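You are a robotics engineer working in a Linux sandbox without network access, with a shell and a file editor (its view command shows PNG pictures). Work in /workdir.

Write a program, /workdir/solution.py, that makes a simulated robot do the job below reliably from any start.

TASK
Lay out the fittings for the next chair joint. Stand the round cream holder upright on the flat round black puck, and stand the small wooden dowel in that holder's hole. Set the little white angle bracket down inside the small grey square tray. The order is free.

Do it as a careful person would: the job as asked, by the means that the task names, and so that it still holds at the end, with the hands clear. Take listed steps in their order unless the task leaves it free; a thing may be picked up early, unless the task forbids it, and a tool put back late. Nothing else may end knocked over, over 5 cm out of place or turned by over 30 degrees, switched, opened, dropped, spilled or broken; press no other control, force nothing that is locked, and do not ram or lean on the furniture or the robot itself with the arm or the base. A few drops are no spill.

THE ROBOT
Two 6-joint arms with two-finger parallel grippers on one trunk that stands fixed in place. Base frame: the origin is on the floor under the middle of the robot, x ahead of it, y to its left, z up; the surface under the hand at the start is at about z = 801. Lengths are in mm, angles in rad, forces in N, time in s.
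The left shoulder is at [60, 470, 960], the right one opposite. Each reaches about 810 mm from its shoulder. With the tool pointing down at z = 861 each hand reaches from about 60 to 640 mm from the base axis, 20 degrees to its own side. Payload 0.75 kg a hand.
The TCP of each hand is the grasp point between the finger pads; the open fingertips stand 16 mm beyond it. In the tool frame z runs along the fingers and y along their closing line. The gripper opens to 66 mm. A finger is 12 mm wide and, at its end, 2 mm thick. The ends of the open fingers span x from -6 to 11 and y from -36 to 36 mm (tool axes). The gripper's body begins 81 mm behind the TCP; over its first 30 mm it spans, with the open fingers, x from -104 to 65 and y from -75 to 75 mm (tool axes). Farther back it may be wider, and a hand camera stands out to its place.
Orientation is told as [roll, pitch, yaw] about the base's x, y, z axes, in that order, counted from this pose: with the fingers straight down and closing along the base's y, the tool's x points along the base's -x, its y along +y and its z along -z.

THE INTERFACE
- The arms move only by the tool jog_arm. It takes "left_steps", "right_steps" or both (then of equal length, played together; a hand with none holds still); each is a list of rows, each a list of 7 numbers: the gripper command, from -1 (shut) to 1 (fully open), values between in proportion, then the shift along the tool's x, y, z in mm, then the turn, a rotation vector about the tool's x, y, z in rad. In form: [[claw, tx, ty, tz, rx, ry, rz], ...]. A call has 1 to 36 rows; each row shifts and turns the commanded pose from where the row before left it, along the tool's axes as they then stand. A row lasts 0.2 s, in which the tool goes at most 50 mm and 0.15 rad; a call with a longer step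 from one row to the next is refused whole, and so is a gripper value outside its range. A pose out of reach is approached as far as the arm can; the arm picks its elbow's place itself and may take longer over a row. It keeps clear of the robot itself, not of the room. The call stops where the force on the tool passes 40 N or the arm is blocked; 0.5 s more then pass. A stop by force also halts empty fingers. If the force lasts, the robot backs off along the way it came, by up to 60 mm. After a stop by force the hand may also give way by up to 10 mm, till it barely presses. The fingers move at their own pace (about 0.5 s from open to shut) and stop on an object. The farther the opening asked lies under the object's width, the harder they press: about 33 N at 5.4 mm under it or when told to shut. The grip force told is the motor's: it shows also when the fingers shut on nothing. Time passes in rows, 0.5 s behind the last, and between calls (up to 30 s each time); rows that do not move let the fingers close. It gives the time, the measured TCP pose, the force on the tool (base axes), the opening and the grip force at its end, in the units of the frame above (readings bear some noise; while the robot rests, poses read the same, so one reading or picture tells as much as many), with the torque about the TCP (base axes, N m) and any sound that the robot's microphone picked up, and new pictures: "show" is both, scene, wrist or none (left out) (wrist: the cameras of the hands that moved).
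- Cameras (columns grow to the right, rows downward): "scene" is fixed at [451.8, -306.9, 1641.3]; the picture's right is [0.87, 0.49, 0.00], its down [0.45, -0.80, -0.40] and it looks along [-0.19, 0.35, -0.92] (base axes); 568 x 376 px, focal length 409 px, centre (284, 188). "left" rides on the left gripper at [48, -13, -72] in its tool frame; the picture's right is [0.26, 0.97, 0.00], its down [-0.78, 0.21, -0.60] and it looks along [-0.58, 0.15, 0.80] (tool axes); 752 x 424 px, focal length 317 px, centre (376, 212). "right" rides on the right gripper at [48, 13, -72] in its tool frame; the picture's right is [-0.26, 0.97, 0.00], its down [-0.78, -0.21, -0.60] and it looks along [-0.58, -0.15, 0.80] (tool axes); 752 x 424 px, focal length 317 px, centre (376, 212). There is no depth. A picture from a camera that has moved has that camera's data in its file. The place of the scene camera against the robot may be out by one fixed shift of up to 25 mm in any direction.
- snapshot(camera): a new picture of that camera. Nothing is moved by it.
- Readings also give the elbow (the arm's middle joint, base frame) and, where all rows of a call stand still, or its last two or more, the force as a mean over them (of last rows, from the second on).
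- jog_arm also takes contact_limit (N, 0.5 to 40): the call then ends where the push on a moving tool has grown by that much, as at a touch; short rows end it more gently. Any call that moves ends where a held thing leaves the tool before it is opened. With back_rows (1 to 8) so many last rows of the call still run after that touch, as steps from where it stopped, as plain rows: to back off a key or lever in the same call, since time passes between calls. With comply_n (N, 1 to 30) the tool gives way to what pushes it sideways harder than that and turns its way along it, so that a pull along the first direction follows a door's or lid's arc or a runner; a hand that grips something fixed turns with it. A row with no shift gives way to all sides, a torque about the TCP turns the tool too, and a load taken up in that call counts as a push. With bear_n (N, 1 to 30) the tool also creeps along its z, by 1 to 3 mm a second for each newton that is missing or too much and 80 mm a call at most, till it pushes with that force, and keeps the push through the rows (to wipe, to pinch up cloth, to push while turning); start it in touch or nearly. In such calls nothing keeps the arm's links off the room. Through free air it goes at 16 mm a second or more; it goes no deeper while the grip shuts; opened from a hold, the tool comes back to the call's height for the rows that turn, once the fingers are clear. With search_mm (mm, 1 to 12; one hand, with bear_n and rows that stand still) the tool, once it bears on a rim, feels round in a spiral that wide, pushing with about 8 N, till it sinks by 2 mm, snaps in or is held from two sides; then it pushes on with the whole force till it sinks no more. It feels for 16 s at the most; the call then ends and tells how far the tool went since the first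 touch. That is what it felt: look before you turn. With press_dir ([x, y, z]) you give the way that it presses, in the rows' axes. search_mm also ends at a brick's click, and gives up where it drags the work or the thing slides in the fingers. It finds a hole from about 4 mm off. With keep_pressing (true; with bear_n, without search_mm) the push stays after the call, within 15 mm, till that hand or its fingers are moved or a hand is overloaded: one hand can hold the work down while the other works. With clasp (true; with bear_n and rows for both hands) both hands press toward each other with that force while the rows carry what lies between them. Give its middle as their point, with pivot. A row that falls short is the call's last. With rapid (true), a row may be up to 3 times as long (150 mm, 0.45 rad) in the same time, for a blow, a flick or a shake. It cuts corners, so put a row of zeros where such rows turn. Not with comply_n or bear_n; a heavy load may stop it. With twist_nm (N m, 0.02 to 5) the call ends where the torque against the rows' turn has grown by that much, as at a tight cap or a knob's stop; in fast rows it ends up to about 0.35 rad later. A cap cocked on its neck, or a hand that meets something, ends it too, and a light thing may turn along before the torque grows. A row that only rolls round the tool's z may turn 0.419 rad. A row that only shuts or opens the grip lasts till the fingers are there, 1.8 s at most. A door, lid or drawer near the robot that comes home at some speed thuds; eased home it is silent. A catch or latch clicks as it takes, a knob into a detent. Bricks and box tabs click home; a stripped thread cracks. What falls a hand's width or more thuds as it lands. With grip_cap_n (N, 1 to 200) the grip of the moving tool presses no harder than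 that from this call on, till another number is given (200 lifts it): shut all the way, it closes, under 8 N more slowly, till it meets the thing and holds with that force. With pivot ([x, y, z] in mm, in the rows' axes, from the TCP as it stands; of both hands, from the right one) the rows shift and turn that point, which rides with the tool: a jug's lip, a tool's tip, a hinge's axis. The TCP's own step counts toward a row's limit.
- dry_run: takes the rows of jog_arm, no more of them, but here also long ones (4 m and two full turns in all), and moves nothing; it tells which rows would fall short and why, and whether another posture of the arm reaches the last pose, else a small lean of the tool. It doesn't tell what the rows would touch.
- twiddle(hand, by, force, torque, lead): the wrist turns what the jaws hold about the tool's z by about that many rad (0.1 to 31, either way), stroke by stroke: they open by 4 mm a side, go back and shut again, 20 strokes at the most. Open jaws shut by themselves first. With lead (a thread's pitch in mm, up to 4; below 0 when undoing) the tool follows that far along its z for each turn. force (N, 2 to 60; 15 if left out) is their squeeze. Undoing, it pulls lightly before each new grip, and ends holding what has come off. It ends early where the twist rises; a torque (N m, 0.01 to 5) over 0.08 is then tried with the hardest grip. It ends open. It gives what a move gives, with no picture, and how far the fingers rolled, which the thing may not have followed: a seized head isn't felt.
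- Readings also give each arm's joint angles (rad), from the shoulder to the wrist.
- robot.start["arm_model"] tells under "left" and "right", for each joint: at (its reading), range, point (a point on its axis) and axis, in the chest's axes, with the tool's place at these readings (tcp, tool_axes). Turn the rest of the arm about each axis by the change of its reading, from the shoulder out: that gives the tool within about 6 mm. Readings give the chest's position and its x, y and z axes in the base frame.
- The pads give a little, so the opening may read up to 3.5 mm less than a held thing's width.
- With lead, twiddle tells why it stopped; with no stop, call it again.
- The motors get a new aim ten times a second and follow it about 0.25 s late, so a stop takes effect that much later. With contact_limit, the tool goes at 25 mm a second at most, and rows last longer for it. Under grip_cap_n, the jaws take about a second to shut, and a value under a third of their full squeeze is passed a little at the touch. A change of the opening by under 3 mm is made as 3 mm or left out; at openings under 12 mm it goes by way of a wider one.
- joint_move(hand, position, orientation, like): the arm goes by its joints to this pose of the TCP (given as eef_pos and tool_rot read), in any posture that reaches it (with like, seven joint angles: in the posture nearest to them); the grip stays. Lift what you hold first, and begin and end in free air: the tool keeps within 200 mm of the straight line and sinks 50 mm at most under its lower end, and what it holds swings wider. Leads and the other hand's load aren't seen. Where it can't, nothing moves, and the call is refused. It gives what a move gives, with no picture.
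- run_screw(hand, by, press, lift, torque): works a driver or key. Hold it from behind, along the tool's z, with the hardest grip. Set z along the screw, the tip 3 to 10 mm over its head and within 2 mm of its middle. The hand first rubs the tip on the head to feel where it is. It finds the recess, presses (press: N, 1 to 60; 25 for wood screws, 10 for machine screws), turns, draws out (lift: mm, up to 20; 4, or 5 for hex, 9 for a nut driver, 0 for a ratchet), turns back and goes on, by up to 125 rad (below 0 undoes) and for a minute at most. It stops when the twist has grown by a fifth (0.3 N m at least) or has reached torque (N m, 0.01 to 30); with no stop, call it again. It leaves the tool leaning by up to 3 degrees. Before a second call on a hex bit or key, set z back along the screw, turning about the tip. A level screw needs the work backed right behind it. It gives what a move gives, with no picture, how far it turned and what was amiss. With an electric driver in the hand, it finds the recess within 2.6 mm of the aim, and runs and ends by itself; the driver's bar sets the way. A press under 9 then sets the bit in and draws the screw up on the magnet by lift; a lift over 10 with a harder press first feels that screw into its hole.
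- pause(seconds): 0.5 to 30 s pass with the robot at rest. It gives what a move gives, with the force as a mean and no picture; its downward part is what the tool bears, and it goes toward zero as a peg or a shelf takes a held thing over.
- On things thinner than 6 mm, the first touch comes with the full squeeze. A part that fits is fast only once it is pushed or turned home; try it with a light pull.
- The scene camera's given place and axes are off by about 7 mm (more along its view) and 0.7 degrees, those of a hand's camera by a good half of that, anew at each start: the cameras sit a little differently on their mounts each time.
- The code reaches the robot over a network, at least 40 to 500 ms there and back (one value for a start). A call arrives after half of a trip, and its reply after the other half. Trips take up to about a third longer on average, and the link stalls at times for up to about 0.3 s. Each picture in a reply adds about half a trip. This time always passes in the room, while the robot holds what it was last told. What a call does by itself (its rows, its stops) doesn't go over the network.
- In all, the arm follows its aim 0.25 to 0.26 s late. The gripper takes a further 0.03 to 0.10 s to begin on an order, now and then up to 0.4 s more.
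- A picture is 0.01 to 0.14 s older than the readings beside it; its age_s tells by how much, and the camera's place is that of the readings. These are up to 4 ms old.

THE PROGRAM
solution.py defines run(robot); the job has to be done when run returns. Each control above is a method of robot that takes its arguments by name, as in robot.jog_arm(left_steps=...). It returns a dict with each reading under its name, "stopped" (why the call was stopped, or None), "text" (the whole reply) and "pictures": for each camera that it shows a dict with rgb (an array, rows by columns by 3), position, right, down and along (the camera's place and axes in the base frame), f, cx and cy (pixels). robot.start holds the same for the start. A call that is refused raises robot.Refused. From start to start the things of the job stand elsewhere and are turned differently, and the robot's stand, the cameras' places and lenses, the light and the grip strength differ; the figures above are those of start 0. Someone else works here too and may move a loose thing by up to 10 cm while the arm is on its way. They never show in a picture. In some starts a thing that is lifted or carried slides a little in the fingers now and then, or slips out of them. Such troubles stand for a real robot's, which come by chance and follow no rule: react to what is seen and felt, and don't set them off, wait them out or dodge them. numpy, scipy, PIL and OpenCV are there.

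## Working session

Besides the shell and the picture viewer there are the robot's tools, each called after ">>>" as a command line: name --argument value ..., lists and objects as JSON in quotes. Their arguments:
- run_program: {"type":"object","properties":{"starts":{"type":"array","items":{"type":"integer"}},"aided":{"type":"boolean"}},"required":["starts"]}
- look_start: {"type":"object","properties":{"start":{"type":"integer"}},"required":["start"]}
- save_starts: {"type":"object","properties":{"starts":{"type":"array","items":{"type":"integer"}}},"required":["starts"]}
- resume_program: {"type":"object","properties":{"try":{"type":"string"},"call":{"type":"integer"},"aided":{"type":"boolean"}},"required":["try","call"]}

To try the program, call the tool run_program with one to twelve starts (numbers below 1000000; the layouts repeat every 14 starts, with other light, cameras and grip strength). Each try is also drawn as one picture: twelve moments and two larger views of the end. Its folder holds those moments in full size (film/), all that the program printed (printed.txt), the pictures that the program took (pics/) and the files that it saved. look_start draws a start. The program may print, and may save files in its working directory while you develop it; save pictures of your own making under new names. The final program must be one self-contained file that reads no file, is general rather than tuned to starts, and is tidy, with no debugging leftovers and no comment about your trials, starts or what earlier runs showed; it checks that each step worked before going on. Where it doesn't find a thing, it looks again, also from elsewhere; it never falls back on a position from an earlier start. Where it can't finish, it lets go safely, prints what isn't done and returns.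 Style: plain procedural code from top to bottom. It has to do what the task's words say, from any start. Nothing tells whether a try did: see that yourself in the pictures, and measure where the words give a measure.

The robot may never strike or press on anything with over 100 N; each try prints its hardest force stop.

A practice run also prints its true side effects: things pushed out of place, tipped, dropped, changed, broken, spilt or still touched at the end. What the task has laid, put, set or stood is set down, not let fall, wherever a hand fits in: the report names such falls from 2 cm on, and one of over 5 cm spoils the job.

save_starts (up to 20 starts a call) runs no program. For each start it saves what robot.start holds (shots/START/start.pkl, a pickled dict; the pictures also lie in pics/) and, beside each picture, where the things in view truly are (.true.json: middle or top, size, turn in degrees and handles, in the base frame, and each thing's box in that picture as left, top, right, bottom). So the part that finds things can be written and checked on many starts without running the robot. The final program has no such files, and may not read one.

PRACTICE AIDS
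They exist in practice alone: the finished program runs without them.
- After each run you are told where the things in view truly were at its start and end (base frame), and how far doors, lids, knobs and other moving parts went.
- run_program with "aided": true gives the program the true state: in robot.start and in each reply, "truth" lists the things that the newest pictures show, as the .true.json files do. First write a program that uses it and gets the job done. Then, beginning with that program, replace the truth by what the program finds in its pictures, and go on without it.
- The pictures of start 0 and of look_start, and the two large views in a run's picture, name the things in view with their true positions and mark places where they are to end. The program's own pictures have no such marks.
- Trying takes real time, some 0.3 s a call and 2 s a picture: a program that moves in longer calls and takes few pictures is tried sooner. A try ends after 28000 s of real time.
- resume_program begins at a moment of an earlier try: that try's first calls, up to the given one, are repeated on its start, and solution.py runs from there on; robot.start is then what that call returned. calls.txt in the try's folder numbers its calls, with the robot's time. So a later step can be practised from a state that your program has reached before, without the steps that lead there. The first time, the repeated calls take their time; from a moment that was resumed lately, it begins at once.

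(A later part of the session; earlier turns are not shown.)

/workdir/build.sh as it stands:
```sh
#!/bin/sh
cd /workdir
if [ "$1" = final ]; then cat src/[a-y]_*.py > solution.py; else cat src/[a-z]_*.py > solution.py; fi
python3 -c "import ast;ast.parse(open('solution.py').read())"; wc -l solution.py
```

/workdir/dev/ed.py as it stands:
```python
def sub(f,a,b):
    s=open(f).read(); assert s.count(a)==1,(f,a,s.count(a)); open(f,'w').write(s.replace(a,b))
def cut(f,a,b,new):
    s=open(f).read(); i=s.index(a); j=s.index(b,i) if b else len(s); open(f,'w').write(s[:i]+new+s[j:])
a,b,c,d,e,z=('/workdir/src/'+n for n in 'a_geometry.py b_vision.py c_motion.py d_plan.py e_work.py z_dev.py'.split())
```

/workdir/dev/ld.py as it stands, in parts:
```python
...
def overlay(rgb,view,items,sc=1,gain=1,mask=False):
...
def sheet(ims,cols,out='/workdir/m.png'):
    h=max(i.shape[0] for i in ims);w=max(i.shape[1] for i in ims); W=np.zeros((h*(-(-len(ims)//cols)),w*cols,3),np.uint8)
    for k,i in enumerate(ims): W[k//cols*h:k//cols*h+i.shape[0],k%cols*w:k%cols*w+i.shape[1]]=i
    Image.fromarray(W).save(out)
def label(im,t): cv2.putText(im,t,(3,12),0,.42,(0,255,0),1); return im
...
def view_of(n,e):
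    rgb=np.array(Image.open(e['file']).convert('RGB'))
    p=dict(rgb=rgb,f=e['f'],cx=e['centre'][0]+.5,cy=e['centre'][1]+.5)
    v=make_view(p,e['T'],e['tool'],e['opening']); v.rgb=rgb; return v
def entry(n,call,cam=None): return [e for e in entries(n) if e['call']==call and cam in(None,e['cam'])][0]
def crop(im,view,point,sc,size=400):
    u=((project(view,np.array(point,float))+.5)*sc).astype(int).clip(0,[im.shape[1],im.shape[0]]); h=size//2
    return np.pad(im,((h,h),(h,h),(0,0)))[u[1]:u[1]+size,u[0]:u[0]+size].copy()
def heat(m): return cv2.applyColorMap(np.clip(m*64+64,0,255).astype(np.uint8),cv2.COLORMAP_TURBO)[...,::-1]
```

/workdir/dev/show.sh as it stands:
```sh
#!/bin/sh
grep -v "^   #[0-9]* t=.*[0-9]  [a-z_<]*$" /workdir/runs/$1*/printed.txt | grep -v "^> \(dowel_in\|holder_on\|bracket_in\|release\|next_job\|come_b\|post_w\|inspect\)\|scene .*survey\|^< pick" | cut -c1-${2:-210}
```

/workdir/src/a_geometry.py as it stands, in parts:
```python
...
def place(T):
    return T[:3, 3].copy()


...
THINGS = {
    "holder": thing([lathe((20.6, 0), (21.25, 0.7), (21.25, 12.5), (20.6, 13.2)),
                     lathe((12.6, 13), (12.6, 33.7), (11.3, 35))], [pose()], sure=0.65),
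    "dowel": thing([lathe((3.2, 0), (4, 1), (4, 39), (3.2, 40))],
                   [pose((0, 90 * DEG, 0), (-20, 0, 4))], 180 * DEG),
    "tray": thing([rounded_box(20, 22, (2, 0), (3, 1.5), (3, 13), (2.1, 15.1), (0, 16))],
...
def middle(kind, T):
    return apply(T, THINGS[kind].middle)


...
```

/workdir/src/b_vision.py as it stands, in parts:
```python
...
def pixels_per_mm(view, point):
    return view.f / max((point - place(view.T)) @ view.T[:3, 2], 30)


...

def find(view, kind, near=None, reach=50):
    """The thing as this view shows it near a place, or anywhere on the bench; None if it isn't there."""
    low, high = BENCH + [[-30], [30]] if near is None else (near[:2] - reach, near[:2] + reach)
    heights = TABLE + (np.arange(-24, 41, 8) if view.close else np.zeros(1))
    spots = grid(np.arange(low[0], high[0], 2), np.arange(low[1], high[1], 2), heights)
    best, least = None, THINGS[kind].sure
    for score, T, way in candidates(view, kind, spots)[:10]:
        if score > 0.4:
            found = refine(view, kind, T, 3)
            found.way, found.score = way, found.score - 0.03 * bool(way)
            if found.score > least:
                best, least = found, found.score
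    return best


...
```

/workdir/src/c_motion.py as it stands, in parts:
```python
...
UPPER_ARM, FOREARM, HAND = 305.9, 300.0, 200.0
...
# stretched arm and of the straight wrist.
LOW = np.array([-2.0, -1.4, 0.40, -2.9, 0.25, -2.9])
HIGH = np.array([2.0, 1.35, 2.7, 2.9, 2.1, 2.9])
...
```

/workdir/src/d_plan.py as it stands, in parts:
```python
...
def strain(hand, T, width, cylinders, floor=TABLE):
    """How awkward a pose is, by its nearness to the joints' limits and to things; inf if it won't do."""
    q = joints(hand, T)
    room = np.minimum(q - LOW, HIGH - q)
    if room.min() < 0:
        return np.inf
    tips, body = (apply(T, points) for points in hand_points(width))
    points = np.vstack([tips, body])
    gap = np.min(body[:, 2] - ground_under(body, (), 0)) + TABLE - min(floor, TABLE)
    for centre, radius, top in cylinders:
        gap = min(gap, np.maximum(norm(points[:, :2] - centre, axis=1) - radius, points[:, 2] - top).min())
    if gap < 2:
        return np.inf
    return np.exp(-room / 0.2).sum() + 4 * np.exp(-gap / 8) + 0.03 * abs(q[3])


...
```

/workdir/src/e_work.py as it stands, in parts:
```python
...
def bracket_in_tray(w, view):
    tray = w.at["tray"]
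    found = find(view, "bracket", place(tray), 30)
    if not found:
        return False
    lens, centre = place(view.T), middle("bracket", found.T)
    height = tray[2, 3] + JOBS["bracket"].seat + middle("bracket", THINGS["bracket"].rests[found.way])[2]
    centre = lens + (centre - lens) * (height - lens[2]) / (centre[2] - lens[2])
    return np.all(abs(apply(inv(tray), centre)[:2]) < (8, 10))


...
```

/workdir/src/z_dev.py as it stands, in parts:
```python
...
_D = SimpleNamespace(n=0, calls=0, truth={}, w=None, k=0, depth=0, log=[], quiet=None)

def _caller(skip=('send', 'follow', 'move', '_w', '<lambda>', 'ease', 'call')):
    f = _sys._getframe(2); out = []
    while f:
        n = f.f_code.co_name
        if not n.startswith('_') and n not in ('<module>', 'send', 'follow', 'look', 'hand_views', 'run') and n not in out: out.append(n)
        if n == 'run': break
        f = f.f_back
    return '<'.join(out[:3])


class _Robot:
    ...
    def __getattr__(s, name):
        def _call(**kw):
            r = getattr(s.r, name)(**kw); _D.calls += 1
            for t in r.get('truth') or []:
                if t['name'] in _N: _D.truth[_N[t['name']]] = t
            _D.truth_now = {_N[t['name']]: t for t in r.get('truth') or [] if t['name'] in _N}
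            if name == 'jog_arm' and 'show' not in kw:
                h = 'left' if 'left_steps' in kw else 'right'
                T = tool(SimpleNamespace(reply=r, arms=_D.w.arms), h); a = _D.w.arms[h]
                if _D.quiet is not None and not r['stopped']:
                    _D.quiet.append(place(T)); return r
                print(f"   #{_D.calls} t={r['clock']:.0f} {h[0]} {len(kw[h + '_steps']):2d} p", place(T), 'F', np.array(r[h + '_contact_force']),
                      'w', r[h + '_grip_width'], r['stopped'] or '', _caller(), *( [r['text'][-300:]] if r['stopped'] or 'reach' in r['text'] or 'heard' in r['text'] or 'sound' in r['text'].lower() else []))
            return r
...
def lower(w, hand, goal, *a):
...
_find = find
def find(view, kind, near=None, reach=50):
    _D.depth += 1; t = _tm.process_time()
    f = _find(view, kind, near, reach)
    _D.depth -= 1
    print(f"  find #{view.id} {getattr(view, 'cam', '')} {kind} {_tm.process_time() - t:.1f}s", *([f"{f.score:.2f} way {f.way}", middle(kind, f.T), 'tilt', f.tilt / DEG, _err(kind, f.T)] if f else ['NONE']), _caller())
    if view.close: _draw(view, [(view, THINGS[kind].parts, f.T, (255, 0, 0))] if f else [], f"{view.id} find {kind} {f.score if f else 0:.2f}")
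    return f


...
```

```bash
cd /workdir; for s in 1 2 3 4 5 6; do echo == $s; grep -n "Trying\|Not done\|^< next_job\|Traceback\|heard\|thud" runs/014_start$s/printed.txt | cut -c1-200; grep -c " lower .* put" runs/014_start$s/printed.txt; done; dev/show.sh 014_start3 260 | head -90
```

```text
== 1
21:< next_job = dowel
128:< next_job = holder
216:< next_job = bracket
283:< next_job = None
7
== 2
21:< next_job = dowel
113:< next_job = holder
196:< next_job = bracket
260:< next_job = bracket
262:Trying again: no grip brings the bracket to the tray.
287:< next_job = None
3
== 3
21:< next_job = dowel
100:< next_job = holder
133:Trying again: the puck is out of reach with this grip.
160:< next_job = holder
192:Trying again: the puck is out of reach with this grip.
219:< next_job = holder
308:< next_job = bracket
371:< next_job = None
3
== 4
22:< next_job = dowel
94:< next_job = holder
179:< next_job = bracket
256:< next_job = None
3
== 5
21:< next_job = dowel
102:< next_job = holder
194:< next_job = bracket
270:< next_job = None
4
== 6
21:< next_job = dowel
98:< next_job = holder
180:< next_job = bracket
251:< next_job = None
3
  fit #0 fingers 0.93 | [ 2.3 -0.6 -6.9][-0.1 -0.   0.1] find_mount
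  fit #0 fingers 0.99 | [-0.   0.2  2. ][ 0.1 -0.1 -0. ] find_mount
  find #8 left holder 0.1s 0.89 way 0 [303.3  95.1 810.7] tilt [-0.2 -0.3 -0. ] true [309.  88. 819.] err [-5.7  7.1 -8.3] spot<inspect<next_job
< dowel_in_holder = False
< holder_on_puck = False
< next_job = dowel
> pick dowel
  find #11 left dowel 0.1s 1.00 way 0 [383.4 154.9 801. ] tilt [-0.  -0.1 -0. ] true [380. 150. 805.] err [ 3.4  4.9 -4. ] spot<approach<pick
  fit #14 dowel 1.00 | [-1.2 -1.1 -0.8][-0.  -0.3 -0.3] refine<pick
       dowel [382.  153.9 800.2] true [380. 150. 805.] err [ 2.   3.9 -4.8]
  fit #17 dowel 1.00 | [-1.2 -1.5  0.5][-0.   0.  -0.2] refine<pick
       dowel [380.8 152.4 800.7] true [380. 150. 805.] err [ 0.8  2.4 -4.3]
   #26 lower [401.  151.9 805.3] 1.7/18.5 1.8/14.2 0.1/13.2 1.7/12.1 2.0/11.0 0.7/9.3 0.8/8.0 0.8/7.9 0.8/7.9 F [11.9, -7.4, 11.6] pick
> put left dowel
  fit #35 dowel 0.95 | [0.5 0.3 0.8][-0.7  1.1 -0. ] come_beside<put
       dowel [295.9 237.3 872.7] true [303. 234. 878.] err [-7.1  3.3 -5.3]
  find #35 left holder 0.0s NONE spot<come_beside<put
  find #35 left holder 0.1s 0.85 way 0 [368.8  29.6 807.2] tilt [ 1.4  0.5 -0. ] true [385.  24. 819.] err [-16.2   5.6 -11.8] spot<come_beside<put
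  fit #38 dowel 0.97 | [0.  0.1 0. ][-0.3 -0.  -0. ] come_beside<put
       dowel [304.7 154.  874.4] true [314. 153. 881.] err [-9.3  1.  -6.6]
  find #38 left holder 0.1s 0.85 way 0 [369.7  25.4 809.6] tilt [ 0.6 -0.2 -0. ] true [385.  24. 819.] err [-15.3   1.4  -9.4] spot<come_beside<put
  find #41 right holder 0.1s 0.92 way 0 [378.    8.8 809.4] tilt [0.8 1.2 0. ] true [385.  24. 819.] err [ -7.  -15.2  -9.6] post_watcher<put
  fit #43 dowel 0.97 #43 dowel 0.97 #43 holder 0.76 #43 holder 0.90 | [0.4 1.6 0.1][-2.1  0.6 -0. ] [7.9 0.7 0.8][0.2 0.2 0.3] [ 7.1 -0.9 -1. ][ 0.2 -0.5 -0.1] watch<put
       dowel [369.   26.7 860. ] true [377.  25. 867.] err [-8.   1.7 -7. ]
       holder [377.4  25.2 811.5] true [385.  24. 819.] err [-7.6  1.2 -7.5]
  fit #43 dowel 0.97 #43 dowel 0.97 #43 holder 0.77 #43 holder 0.88 | [0.4 1.7 0.1][-1.9  0.5 -0. ] [8.  1.2 1.1][ 0.3  0.2 -0.3] [3.6 0.1 1.1][ 0.5 -0.   0.1] watch<put
       dowel [369.   26.7 860. ] true [377.  25. 867.] err [-8.   1.7 -7. ]
       holder [377.5  25.7 811.8] true [385.  24. 819.] err [-7.5  1.7 -7.2]
  fit #45 dowel 0.97 #45 dowel 0.98 #45 holder 0.72 #45 holder 0.91 | [0.1 0.7 0.1][-0.7  0.1 -0. ] [0.8 0.4 0.3][0.1 0.  0.1] [ 5.4 -0.8 -2.5][-0.3 -0.2 -0. ] watch<put
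       dowel [377.2  26.2 862.7] true [384.  25. 870.] err [-6.8  1.2 -7.3]
       holder [378.5  25.6 812.2] true [385.  24. 819.] err [-6.5  1.6 -6.8]
  fit #45 dowel 0.97 #45 dowel 0.98 #45 holder 0.72 #45 holder 0.91 | [0.1 0.7 0.1][-0.7  0.1 -0. ] [0.8 0.4 0.3][0.1 0.  0.2] [ 5.4 -0.8 -2.6][-0.3 -0.2 -0. ] watch<put
       dowel [377.2  26.2 862.7] true [384.  25. 870.] err [-6.8  1.2 -7.3]
       holder [378.5  25.6 812.2] true [385.  24. 819.] err [-6.5  1.6 -6.8]
   #77 lower [380.8  31.9 851.3] 1.3/30.4 0.3/29.6 0.6/28.4 1.2/27.7 1.0/26.1 1.1/26.0 1.1/25.9 1.0/25.8 1.1/25.9 0.3/24.6 0.6/24.3 1.0/22.9 1.1/21.0 1.1/20.4 0.8/19.5 0.5/19.6 0.6/18.0 0.7/15.4 1.0/15.5 1.3/15.8 1.5/15.6 0.7/13.0 0.4/13.9 0.2/13.0 0.6/12.4 0.
  find #92 left holder 0.1s 0.87 way 0 [379.   32.9 813.8] tilt [ 0.5 -0.9 -0. ] true [385.  24. 819.] err [-6.   8.9 -5.2] spot<inspect<next_job
< dowel_in_holder = True
< holder_on_puck = False
< next_job = holder
> pick holder
  find #98 right holder 0.1s 0.80 way 0 [393.9  18.7 831.1] tilt [ 2.8  2.7 -0. ] true [385.  24. 819.] err [ 8.9 -5.3 12.1] spot<approach<pick
  fit #103 holder 0.81 | [-0.8  3.  -1.4][ 0.6 -0.4  3.3] refine<pick
       holder [395.4  19.3 826.4] true [385.  24. 819.] err [10.4 -4.7  7.4]
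  fit #106 holder 0.84 | [-2.8  0.3  1. ][0.6 0.1 3.5] refine<pick
       holder [392.3  19.1 826.8] true [385.  24. 819.] err [ 7.3 -4.9  7.8]
   #115 lower [393.6  14.7 844.6] 4.1/8.5 2.2/7.1 0.8/6.8 1.6/4.9 1.4/5.6 1.6/5.9 0.3/4.0 0.8/1.9 1.1/-1.7 F [-5.4, -4.0, 4.5] pick
> put right holder
  fit #124 holder 0.92 | [0.5 0.7 1.8][-0.3  0.5  0.1] come_beside<put
       holder [ 593.1 -164.   856.1] true [ 591. -156.  853.] err [ 2.1 -8.   3.1]
  find #124 right puck 0.2s 0.92 way 0 [638.1 -32.5 808.9] tilt [0.6 5.2 0. ] true [623. -37. 808.] err [15.1  4.5  0.9] spot<come_beside<put
Trying again: the puck is out of reach with this grip.
   #144 lower [393.6  13.9 837.1] 0.8/27.6 1.5/22.6 1.2/22.8 1.7/21.6 0.5/19.4 0.8/17.1 1.4/12.9 2.2/9.3 0.6/9.4 1.2/7.8 2.6/7.3 3.2/6.1 2.8/6.1 2.0/6.0 1.0/6.2 0.7/6.1 0.5/6.1 0.8/5.9 F [-4.5, -6.5, 6.4] let_go
  find #156 left holder 0.1s 0.86 way 0 [379.3  29.7 812.8] tilt [ 0.1 -0.9 -0. ] true [385.  23. 819.] err [-5.7  6.7 -6.2] spot<inspect<next_job
< dowel_in_holder = True
< holder_on_puck = False
< next_job = holder
> pick holder
  find #162 right holder 0.1s 0.82 way 0 [393.4  17.3 830.8] tilt [3.4 1.7 0. ] true [385.  23. 819.] err [ 8.4 -5.7 11.8] spot<approach<pick
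  fit #166 holder 0.80 | [ 0.2  3.6 -1.2][ 0.1  0.1 -7.2] refine<pick
       holder [395.1  18.  825.5] true [385.  23. 819.] err [10.1 -5.   6.5]
  fit #169 holder 0.83 | [-2.8 -1.2  0.7][ 0.7  0.3 -1.9] refine<pick
       holder [392.3  16.7 826.1] true [385.  23. 819.] err [ 7.3 -6.3  7.1]
   #179 lower [392.5  12.  843.7] 3.3/12.5 2.5/12.9 0.3/8.6 0.8/6.7 0.9/5.8 1.1/5.7 1.3/5.7 1.3/3.7 0.6/2.9 1.0/-0.5 F [-5.4, -5.5, 3.6] pick
> put right holder
  fit #188 holder 0.91 | [0.5 1.  0.9][-0.6  0.4  0. ] come_beside<put
       holder [ 605.  -165.6  853.4] true [ 603. -158.  850.] err [ 2.  -7.6  3.4]
  find #188 right puck 0.2s 0.93 way 0 [638.  -27.7 809. ] tilt [0.6 5.7 0. ] true [623. -37. 808.] err [15.   9.3  1. ] spot<come_beside<put
Trying again: the puck is out of reach with this grip.
   #206 lower [392.3  10.9 836.6] 0.8/25.0 0.9/24.3 1.7/24.6 0.8/22.0 0.7/21.2 0.8/19.4 1.2/15.9 2.3/10.9 1.6/10.9 1.7/9.4 1.9/9.3 1.3/7.8 1.5/7.1 1.6/7.1 1.7/7.0 1.7/6.8 F [6.2, 5.8, 8.5] let_go
  find #218 left holder 0.0s 0.87 way 0 [382.7  28.1 812.7] tilt [-0.1 -1.1 -0. ] true [389.  21. 819.] err [-6.3  7.1 -6.3] spot<inspect<next_job
< dowel_in_holder = True
< holder_on_puck = False
< next_job = holder
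> pick holder
  find #224 right holder 0.1s 0.83 way 0 [396.9  14.6 831.4] tilt [2.3 2.  0. ] true [389.  21. 819.] err [ 7.9 -6.4 12.4] spot<approach<pick
  fit #227 holder 0.80 | [-0.6  4.1 -1.8][0.7 0.1 2.5] refine<pick
       holder [397.9  16.9 826.9] true [389.  21. 819.] err [ 8.9 -4.1  7.9]
  fit #230 holder 0.85 | [-2.3 -0.1  0.8][ 1.   0.1 -1.2] refine<pick
       holder [395.6  16.3 827. ] true [389.  21. 819.] err [ 6.6 -4.7  8. ]
   #238 lower [396.5  11.6 844.6] 5.4/8.7 1.9/9.1 0.7/7.6 1.3/6.2 1.5/4.9 1.9/2.7 0.9/1.7 0.7/-0.3 F [-2.8, -2.5, 6.3] pick
> put right holder
  fit #247 holder 0.91 | [0.4 0.5 0.4][-0.1  0.1 -0. ] come_beside<put
       holder [ 577.9 -161.9  858.5] true [ 577. -153.  857.] err [ 0.9 -8.9  1.5]
  find #247 right puck 0.2s 0.99 way 0 [631.9 -45.6 813.6] tilt [1.9 0.1 0. ] true [623. -37. 808.] err [ 8.9 -8.6  5.6] spot<come_beside<put
  find #250 left puck 0.2s 0.99 way 0 [616.8 -47.9 793.9] tilt [ 2.5 -0.9 -0. ] true [623. -37. 808.] err [ -6.2 -10.9 -14.1] post_watcher<put
  fit #254 holder 0.90 #254 holder 0.80 #254 puck 0.96 #254 puck 0.98 | [ 0.9  0.6 -0.7][-0.  -0.6 -0. ] [-7.   4.9 -0.7][ 0.1 -0.2  1.3] [-7.2  2.7 -6.9][ 0.9 -0.3  0.2] watch<put
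       holder [632.9 -46.1 845.2] true [631. -39. 844.] err [ 1.9 -7.1  1.2]
       puck [625.  -42.8 809.1] true [623. -37. 808.] err [ 2.  -5.8  1.1]
  fit #254 holder 0.90 #254 holder 0.82 #254 puck 0.95 #254 puck 0.98 | [ 0.9  0.6 -0.7][-0.1 -0.5 -0. ] [-6.9  5.  -0.8][ 0.3 -0.3  1.2] [-7.2  2.5 -6.9][ 0.8 -0.3  0.2] watch<put
       holder [632.9 -46.1 845.2] true [631. -39. 844.] err [ 1.9 -7.1  1.2]
```

```bash
cd /workdir; dev/show.sh 014_start1 700 | sed -n '15,75p' | grep -v "^  fit.*watch"; dev/show.sh 014_start2 300 | grep -B3 -A3 "bracket NONE\|bracket 0.8s NONE"
```

```text
  fit #40 dowel 0.96 | [0.5 0.9 1.1][ 0.4 -0.4  0. ] come_beside<put
       dowel [325.5 196.  878.2] true [336. 196. 887.] err [-10.5   0.   -8.8]
  find #40 left holder 0.0s 0.87 way 0 [382.4  84.8 808.9] tilt [ 2.1 -0.2 -0. ] true [400.  77. 819.] err [-17.6   7.8 -10.1] spot<come_beside<put
  find #44 right holder 0.1s 0.91 way 0 [392.8  96.3 834.3] tilt [ 2.  -3.1  0. ] true [400.  77. 819.] err [-7.2 19.3 15.3] post_watcher<put
       dowel [382.6  83.3 864.2] true [391.  83. 873.] err [-8.4  0.3 -8.8]
       holder [392.2  77.1 810. ] true [400.  77. 819.] err [-7.8  0.1 -9. ]
       dowel [382.6  83.3 864.2] true [391.  83. 873.] err [-8.4  0.3 -8.8]
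       holder [392.2  77.1 810. ] true [400.  77. 819.] err [-7.8  0.1 -9. ]
       dowel [393.1  78.  861.1] true [402.  77. 870.] err [-8.9  1.  -8.9]
       holder [392.7  77.5 810. ] true [400.  77. 819.] err [-7.3  0.5 -9. ]
       dowel [393.1  77.8 861. ] true [402.  77. 870.] err [-8.9  0.8 -9. ]
       holder [392.7  77.3 809.9] true [400.  77. 819.] err [-7.3  0.3 -9.1]
   #75 lower [394.9  83.  848.1] 0.9/30.5 1.0/30.4 1.1/30.6 1.1/30.6 0.9/30.4 1.2/29.9 0.8/28.7 1.0/27.7 1.3/27.4 1.2/27.3 1.0/25.2 0.7/25.3 0.5/24.3 0.2/22.9 0.5/21.0 1.6/20.4 1.9/20.4 0.2/18.5 0.9/18.1 1.0/18.1 0.9/18.1 0.9/18.1 0.7/18.1 0.6/18.0 0.4/17.9 0.3/17.9 0.3/17.9 F [2.1, -1.6, 9.9] put
       dowel [392.2  77.7 859.9] true [401.  77. 869.] err [-8.8  0.7 -9.1]
       holder [392.   77.3 810.4] true [399.  77. 819.] err [-7.   0.3 -8.6]
       dowel [392.2  77.8 860. ] true [401.  77. 869.] err [-8.8  0.8 -9. ]
       holder [392.   77.4 810.4] true [399.  77. 819.] err [-7.   0.4 -8.6]
   #94 lower [394.   82.7 848.3] 0.7/29.1 0.3/26.6 0.5/25.3 0.9/22.4 0.8/22.1 0.7/22.1 0.5/20.8 0.6/18.7 0.4/17.9 0.7/17.8 1.3/17.8 1.5/17.8 2.1/17.5 1.8/17.5 1.6/17.5 0.8/17.5 F [10.1, -7.6, 5.8] put
       dowel [391.3  77.4 861.9] true [400.  76. 871.] err [-8.7  1.4 -9.1]
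       holder [392.3  77.7 810.5] true [399.  77. 819.] err [-6.7  0.7 -8.5]
       dowel [391.3  77.4 861.9] true [400.  76. 871.] err [-8.7  1.4 -9.1]
       holder [392.3  77.7 810.5] true [399.  77. 819.] err [-6.7  0.7 -8.5]
   #121 lower [394.1  82.7 848.3] 0.8/32.4 0.9/32.3 0.8/32.5 0.4/32.0 0.5/31.1 0.6/30.0 1.2/29.0 1.1/28.6 1.0/28.3 0.4/27.2 0.6/26.8 1.0/24.7 1.0/24.4 0.2/24.0 0.6/22.6 0.3/20.7 1.3/17.9 1.4/17.8 1.2/17.8 1.0/17.8 0.7/17.8 0.5/17.6 0.4/17.6 0.3/17.5 0.4/17.5 F [6.7, -4.6, 9.6] put
       dowel [392.7  78.3 862.6] true [401.  77. 871.] err [-8.3  1.3 -8.4]
       holder [392.6  78.6 810.5] true [400.  77. 819.] err [-7.4  1.6 -8.5]
       dowel [392.7  78.3 862.7] true [401.  77. 871.] err [-8.3  1.3 -8.3]
       holder [392.6  78.7 810.5] true [400.  77. 819.] err [-7.4  1.7 -8.5]
   #153 lower [394.9  84.  848.1] 1.4/32.3 1.6/32.4 1.3/32.5 1.1/32.4 1.1/32.2 0.4/31.3 0.6/30.2 0.2/29.9 1.1/24.3 0.9/24.3 0.9/24.3 0.7/23.9 0.1/24.1 0.2/23.2 1.5/23.0 1.5/22.3 0.7/21.5 0.1/20.5 0.3/20.4 0.3/19.7 0.5/17.9 0.7/17.8 0.8/17.9 0.9/17.9 0.9/17.8 0.9/17.8 0.8/17.8 0.7/17.8 0.5/17.6 0.5/17.7 F [2.8, -1.2, 9.9] put
       dowel [393.5  78.9 863.2] true [402.  77. 872.] err [-8.5  1.9 -8.8]
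       holder [392.8  78.8 810.4] true [400.  77. 819.] err [-7.2  1.8 -8.6]
       dowel [393.5  78.8 863.2] true [402.  77. 872.] err [-8.5  1.8 -8.8]
       holder [392.8  78.8 810.4] true [400.  77. 819.] err [-7.2  1.8 -8.6]
   #188 lower [393.7  83.  848. ] 1.7/32.0 1.7/32.0 1.6/30.4 1.3/29.3 1.4/29.0 0.9/28.7 0.4/28.0 0.4/27.9 0.7/27.6 0.8/26.0 0.9/24.8 0.8/24.7 0.8/24.5 0.2/23.6 0.7/22.8 0.3/23.0 0.3/20.5 0.3/18.9 0.6/16.8 1.2/13.8 1.2/12.4 1.0/12.0 0.2/11.7 0.4/11.3 1.0/8.7 2.1/8.9 0.6/7.3 1.0/7.0 0.3/6.4 0.3/5.7 0.4/5.1 0.7/3.2 1.8/-0.6 F [-6.2, 5.7, 4.3] put
  find #203 left holder 0.1s 0.83 way 0 [393.6  88.  810. ] tilt [ 1.4  0.5 -0. ] true [400.  78. 819.] err [-6.4 10.  -9. ] spot<inspect<next_job
< dowel_in_holder = True
< holder_on_puck = False
< next_job = holder
> pick holder
  find #206 left holder 0.1s 0.82 way 0 [392.5  88.  809.9] tilt [ 1.1  0.5 -0. ] true [400.  78. 819.] err [-7.5 10.  -9.1] spot<approach<pick
  fit #210 holder 0.83 | [-0.3 -4.3 -0.7][-0.2 -0.4  5.1] refine<pick
       holder [392.6  82.4 810.6] true [400.  78. 819.] err [-7.4  4.4 -8.4]
  fit #213 holder 0.84 | [ 0.9 -2.3  1.5][-0.5 -0.8 -1.5] refine<pick
       holder [393.3  80.3 812. ] true [400.  78. 819.] err [-6.7  2.3 -7. ]
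   #222 lower [394.   84.6 829.8] 6.0/10.2 4.5/9.3 3.7/6.6 0.5/6.1 0.3/4.6 0.3/3.5 0.9/1.7 2.6/1.6 1.6/0.5 F [4.5, -3.4, 3.3] pick
> put left holder
  fit #230 holder 0.89 | [-0.  -0.3 -0.1][ 0.8  0.4 -0.1] come_beside<put
       holder [601.  149.4 855.4] true [608. 153. 860.] err [-7.  -3.6 -4.6]
  find #230 left puck 0.1s 0.97 way 0 [575.1  -0.7 792.5] tilt [ 2.5 -1.4  0. ] true [584.   7. 808.] err [ -8.9  -7.7 -15.5] spot<come_beside<put
  find #234 right puck 0.2s 0.95 way 0 [585.6  30.1 815.9] tilt [ 0.4 -2.  -0. ] true [584.   7. 808.] err [ 1.6 23.1  7.9] post_watcher<put
< dowel_in_holder = True
< holder_on_puck = True
  find #180 right tray 0.3s 0.98 way 0 [ 480.7 -131.3  811.1] tilt [ 0.6 -0.  -0. ] true [ 481. -134.  809.] err [-0.3  2.7  2.1] spot<inspect<next_job
  find #180 right bracket 0.8s NONE bracket_in_tray<next_job
< bracket_in_tray = False
< next_job = bracket
> pick bracket
--
< dowel_in_holder = True
< holder_on_puck = True
  find #243 right tray 0.3s 0.98 way 0 [ 481.5 -130.7  811.1] tilt [ 0.7 -0.  -0. ] true [ 482. -133.  809.] err [-0.5  2.3  2.1] spot<inspect<next_job
  find #243 right bracket 0.8s NONE bracket_in_tray<next_job
< bracket_in_tray = False
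< next_job = bracket
> pick bracket
```

```bash
cd /workdir/dev; cat > d5.py <<'E'
from ld import *
ims=[]
for run,call in (('014_start2',243),('014_start2',253),('014_start4',226),('014_start5',259)):
    e=entry(run,call); v=view_of(run,e); k='tray'
    f=find(v,k,place(e['at'][k])); c=middle(k,f.T); sc=np.clip(6/pixels_per_mm(v,c),1,5)
    k='bracket'; THINGS[k].sure=.3
    g=find(v,k,place(f.T),30)
    ims.append(label(crop(overlay(v.rgb,v,[(THINGS[k].parts,g.T,(255,0,0))],sc=sc,gain=1.0),v,c,sc,400),f"{k} {g.score:.2f}"))
    ims.append(crop(overlay(heat(v.maps[k]),v,[(THINGS[k].parts,g.T,(255,255,255))],sc=sc,gain=1.0),v,c,sc,400))
sheet(ims,4)
E
python3 d5.py
```

```text
(no output)
```

View /workdir/m.png

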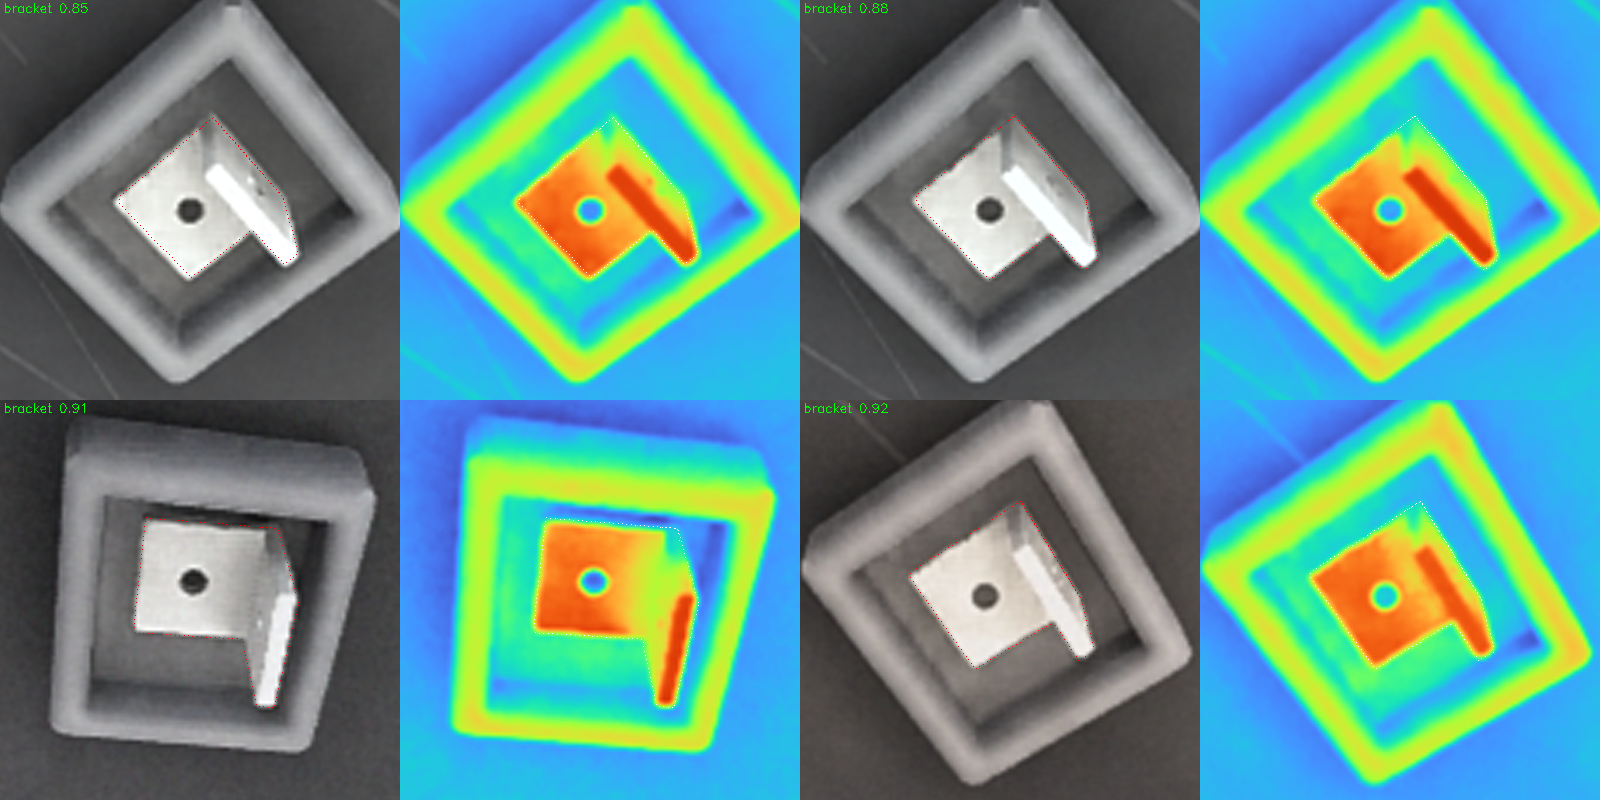

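```bash
cd /workdir/dev; cat > /tmp/e2.py <<'E'
import sys; sys.path.insert(0,'/workdir/dev')
from ed import *
sub(b,'def find(view, kind, near=None, reach=50):','def find(view, kind, near=None, reach=50, allowance=0.0):')
sub(b,'best, least = None, THINGS[kind].sure\n','best, least = None, THINGS[kind].sure - allowance\n')
sub(e,'find(view, "bracket", place(tray), 30)','find(view, "bracket", place(tray), 24, allowance=0.12)')
sub(c,'LOW = np.array([-2.0, -1.4, 0.40,','LOW = np.array([-2.0, -1.4, 0.30,')
sub(d,'''    return np.exp(-room / 0.2).sum() + 4 * np.exp(-gap / 8) + 0.03 * abs(q[3])''','''    spare_reach = UPPER_ARM * (1 - np.cos(q[2] / 2)) * 2
    return np.exp(-room / 0.2).sum() + 6 * np.exp(-spare_reach / 16) + 4 * np.exp(-gap / 8) + 0.03 * abs(q[3])''')
sub(z,'def find(view, kind, near=None, reach=50):','def find(view, kind, near=None, reach=50, **k):')
sub(z,'f = _find(view, kind, near, reach)','f = _find(view, kind, near, reach, **k)')
sub(z,"def _caller(","""_print, _out = print, open('dev.txt', 'w')
def print(*a):
    _print(*a, file=_out, flush=True)
    if str(a[0]).startswith(('Trying', 'Not done', 'Traceback', 'calls', '!')): _print(f'#{_D.calls}', *a)


def _caller(""")
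sub(z,"                if _D.quiet is not None and","""                if any(k in r['text'].lower() for k in ('heard', 'sound', 'thud', 'left the', 'slip')): print('!', r['text'][-200:].replace('\\n', ' '))
                if _D.quiet is not None and""")
E
python3 /tmp/e2.py; cd ..; ./build.sh; sed -i 's/printed.txt/dev.txt/' dev/show.sh; cd dev; python3 t_plan.py | grep holder; grep -n "" ../runs/014_start1/calls.txt | sed -n '1,3p;40,42p' | cut -c1-300
```

```text
1249 solution.py
  holder  0.6+0.1s c=0.3 r yaw   94 lean  30 q [ 1.   0.9  1.1  0.5  0.7 -0.9] -> r yaw   72 lean  30 q [ 0.6  0.9  1.1  0.5  0.8 -1. ] | post l yaw  -21 lean  40  292 [ 50. -92.  24.]
  holder  0.8+0.1s c=0.6 l yaw   11 lean  45 q [-1.1  0.8  1.4  1.   1.  -1.9] -> l yaw  -22 lean  45 q [-0.8  1.1  0.7  0.6  0.6 -0.8] | post r yaw   72 lean  48  249 [-73. 124.  24.]
  holder  0.6+0.1s c=0.2 r yaw  -11 lean  30 q [ 1.   0.8  1.3 -0.6  0.9  1.6] -> r yaw   18 lean  30 q [ 0.8  1.   0.9 -0.3  0.8  0.7] | post l yaw  -77 lean  48  249 [-47. -95.  24.]
  holder  0.7+0.1s c=0.7 r yaw  111 lean  45 q [ 0.9  1.   1.1  1.   0.8 -1.6] -> r yaw   44 lean  45 q [ 0.6  1.2  0.7  0.2  0.5 -0.3] | post l yaw  -72 lean  48  251 [ -22. -142.   24.]
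  holder  0.7+0.1s c=0.6 l yaw   10 lean  45 q [-1.2  0.8  1.4  1.   1.  -2. ] -> l yaw  -48 lean  45 q [-0.7  1.1  0.8 -0.2  0.5  0.3] | post r yaw   72 lean  40  245 [-11. 143.  24.]
  holder  0.7+0.0s c=0.4 l yaw -114 lean  40 q [-0.7  0.8  1.4 -0.9  0.9  1.9] -> l yaw  -57 lean  40 q [-0.5  1.1  0.8 -0.5  0.7  0.8] | post r yaw   30 lean  40  292 [ 13. 140.  24.]
  holder  0.5+0.1s c=0.3 r yaw    4 lean  30 q [ 1.   0.8  1.3 -0.6  0.8  1.3] -> r yaw   19 lean  30 q [ 0.9  1.   0.9 -0.4  0.8  0.7] | post l yaw  -78 lean  48  249 [-43. -95.  24.]
  holder  0.6+0.1s c=0.2 l yaw -102 lean  30 q [-0.6  0.8  1.3 -0.6  0.9  1.6] -> l yaw  -64 lean  30 q [-0.7  1.   0.9 -0.3  0.8  0.6] | post r yaw   17 lean  48  248 [37. 99. 24.]
  holder  0.6+0.1s c=0.6 r yaw   98 lean  40 q [ 0.7  1.   1.1  0.8  0.8 -1.5] -> r yaw   54 lean  40 q [ 0.6  1.   0.9  0.4  0.6 -0.6] | post l yaw  -30 lean  40  292 [   6. -140.   24.]
  holder  0.7+0.1s c=0.4 l yaw -111 lean  40 q [-0.6  0.7  1.6 -0.9  0.9  2. ] -> l yaw  -61 lean  40 q [-0.7  1.1  0.8 -0.4  0.6  0.6] | post r yaw   14 lean  40  291 [ 23. 138.  24.]
  holder  0.8+0.1s c=0.5 l yaw -122 lean  45 q [-0.8  0.8  1.4 -1.   1.   2. ] -> l yaw  -39 lean  45 q [-0.6  1.2  0.6 -0.1  0.5  0.1] | post r yaw   71 lean  48  250 [-33. 140.  24.]
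  holder  0.7+0.1s c=0.2 r yaw  125 lean  30 q [ 0.9  0.8  1.3  0.6  0.9 -1.6] -> r yaw   12 lean  30 q [ 0.8  1.   1.  -0.4  0.8  0.8] | post l yaw  -79 lean  48  248 [-55. -91.  24.]
  holder  0.7+0.1s c=0.9 r yaw  109 lean  45 q [ 0.9  1.   1.   0.9  0.8 -1.5] -> r yaw   46 lean  45 q [ 0.6  1.2  0.7  0.3  0.5 -0.4] | post l yaw  -57 lean  40  244 [ -16. -143.   24.]
  holder  0.3+0.0s c=0.9 l yaw  -64 lean  35 q [-0.8  1.1  0.9 -0.3  0.6  0.5] -> l yaw  -66 lean  35 q [-0.6  0.9  1.1 -0.5  0.7  0.9] | post r yaw   19 lean  48  248 [ 38. 115.  24.]
1:1 4.7 s jog_arm
2:2 6.0 s jog_arm
3:3 10.9 s jog_arm
40:40 79.0 s jog_arm
41:41 86.0 s jog_arm
42:42 88.6 s jog_arm
```

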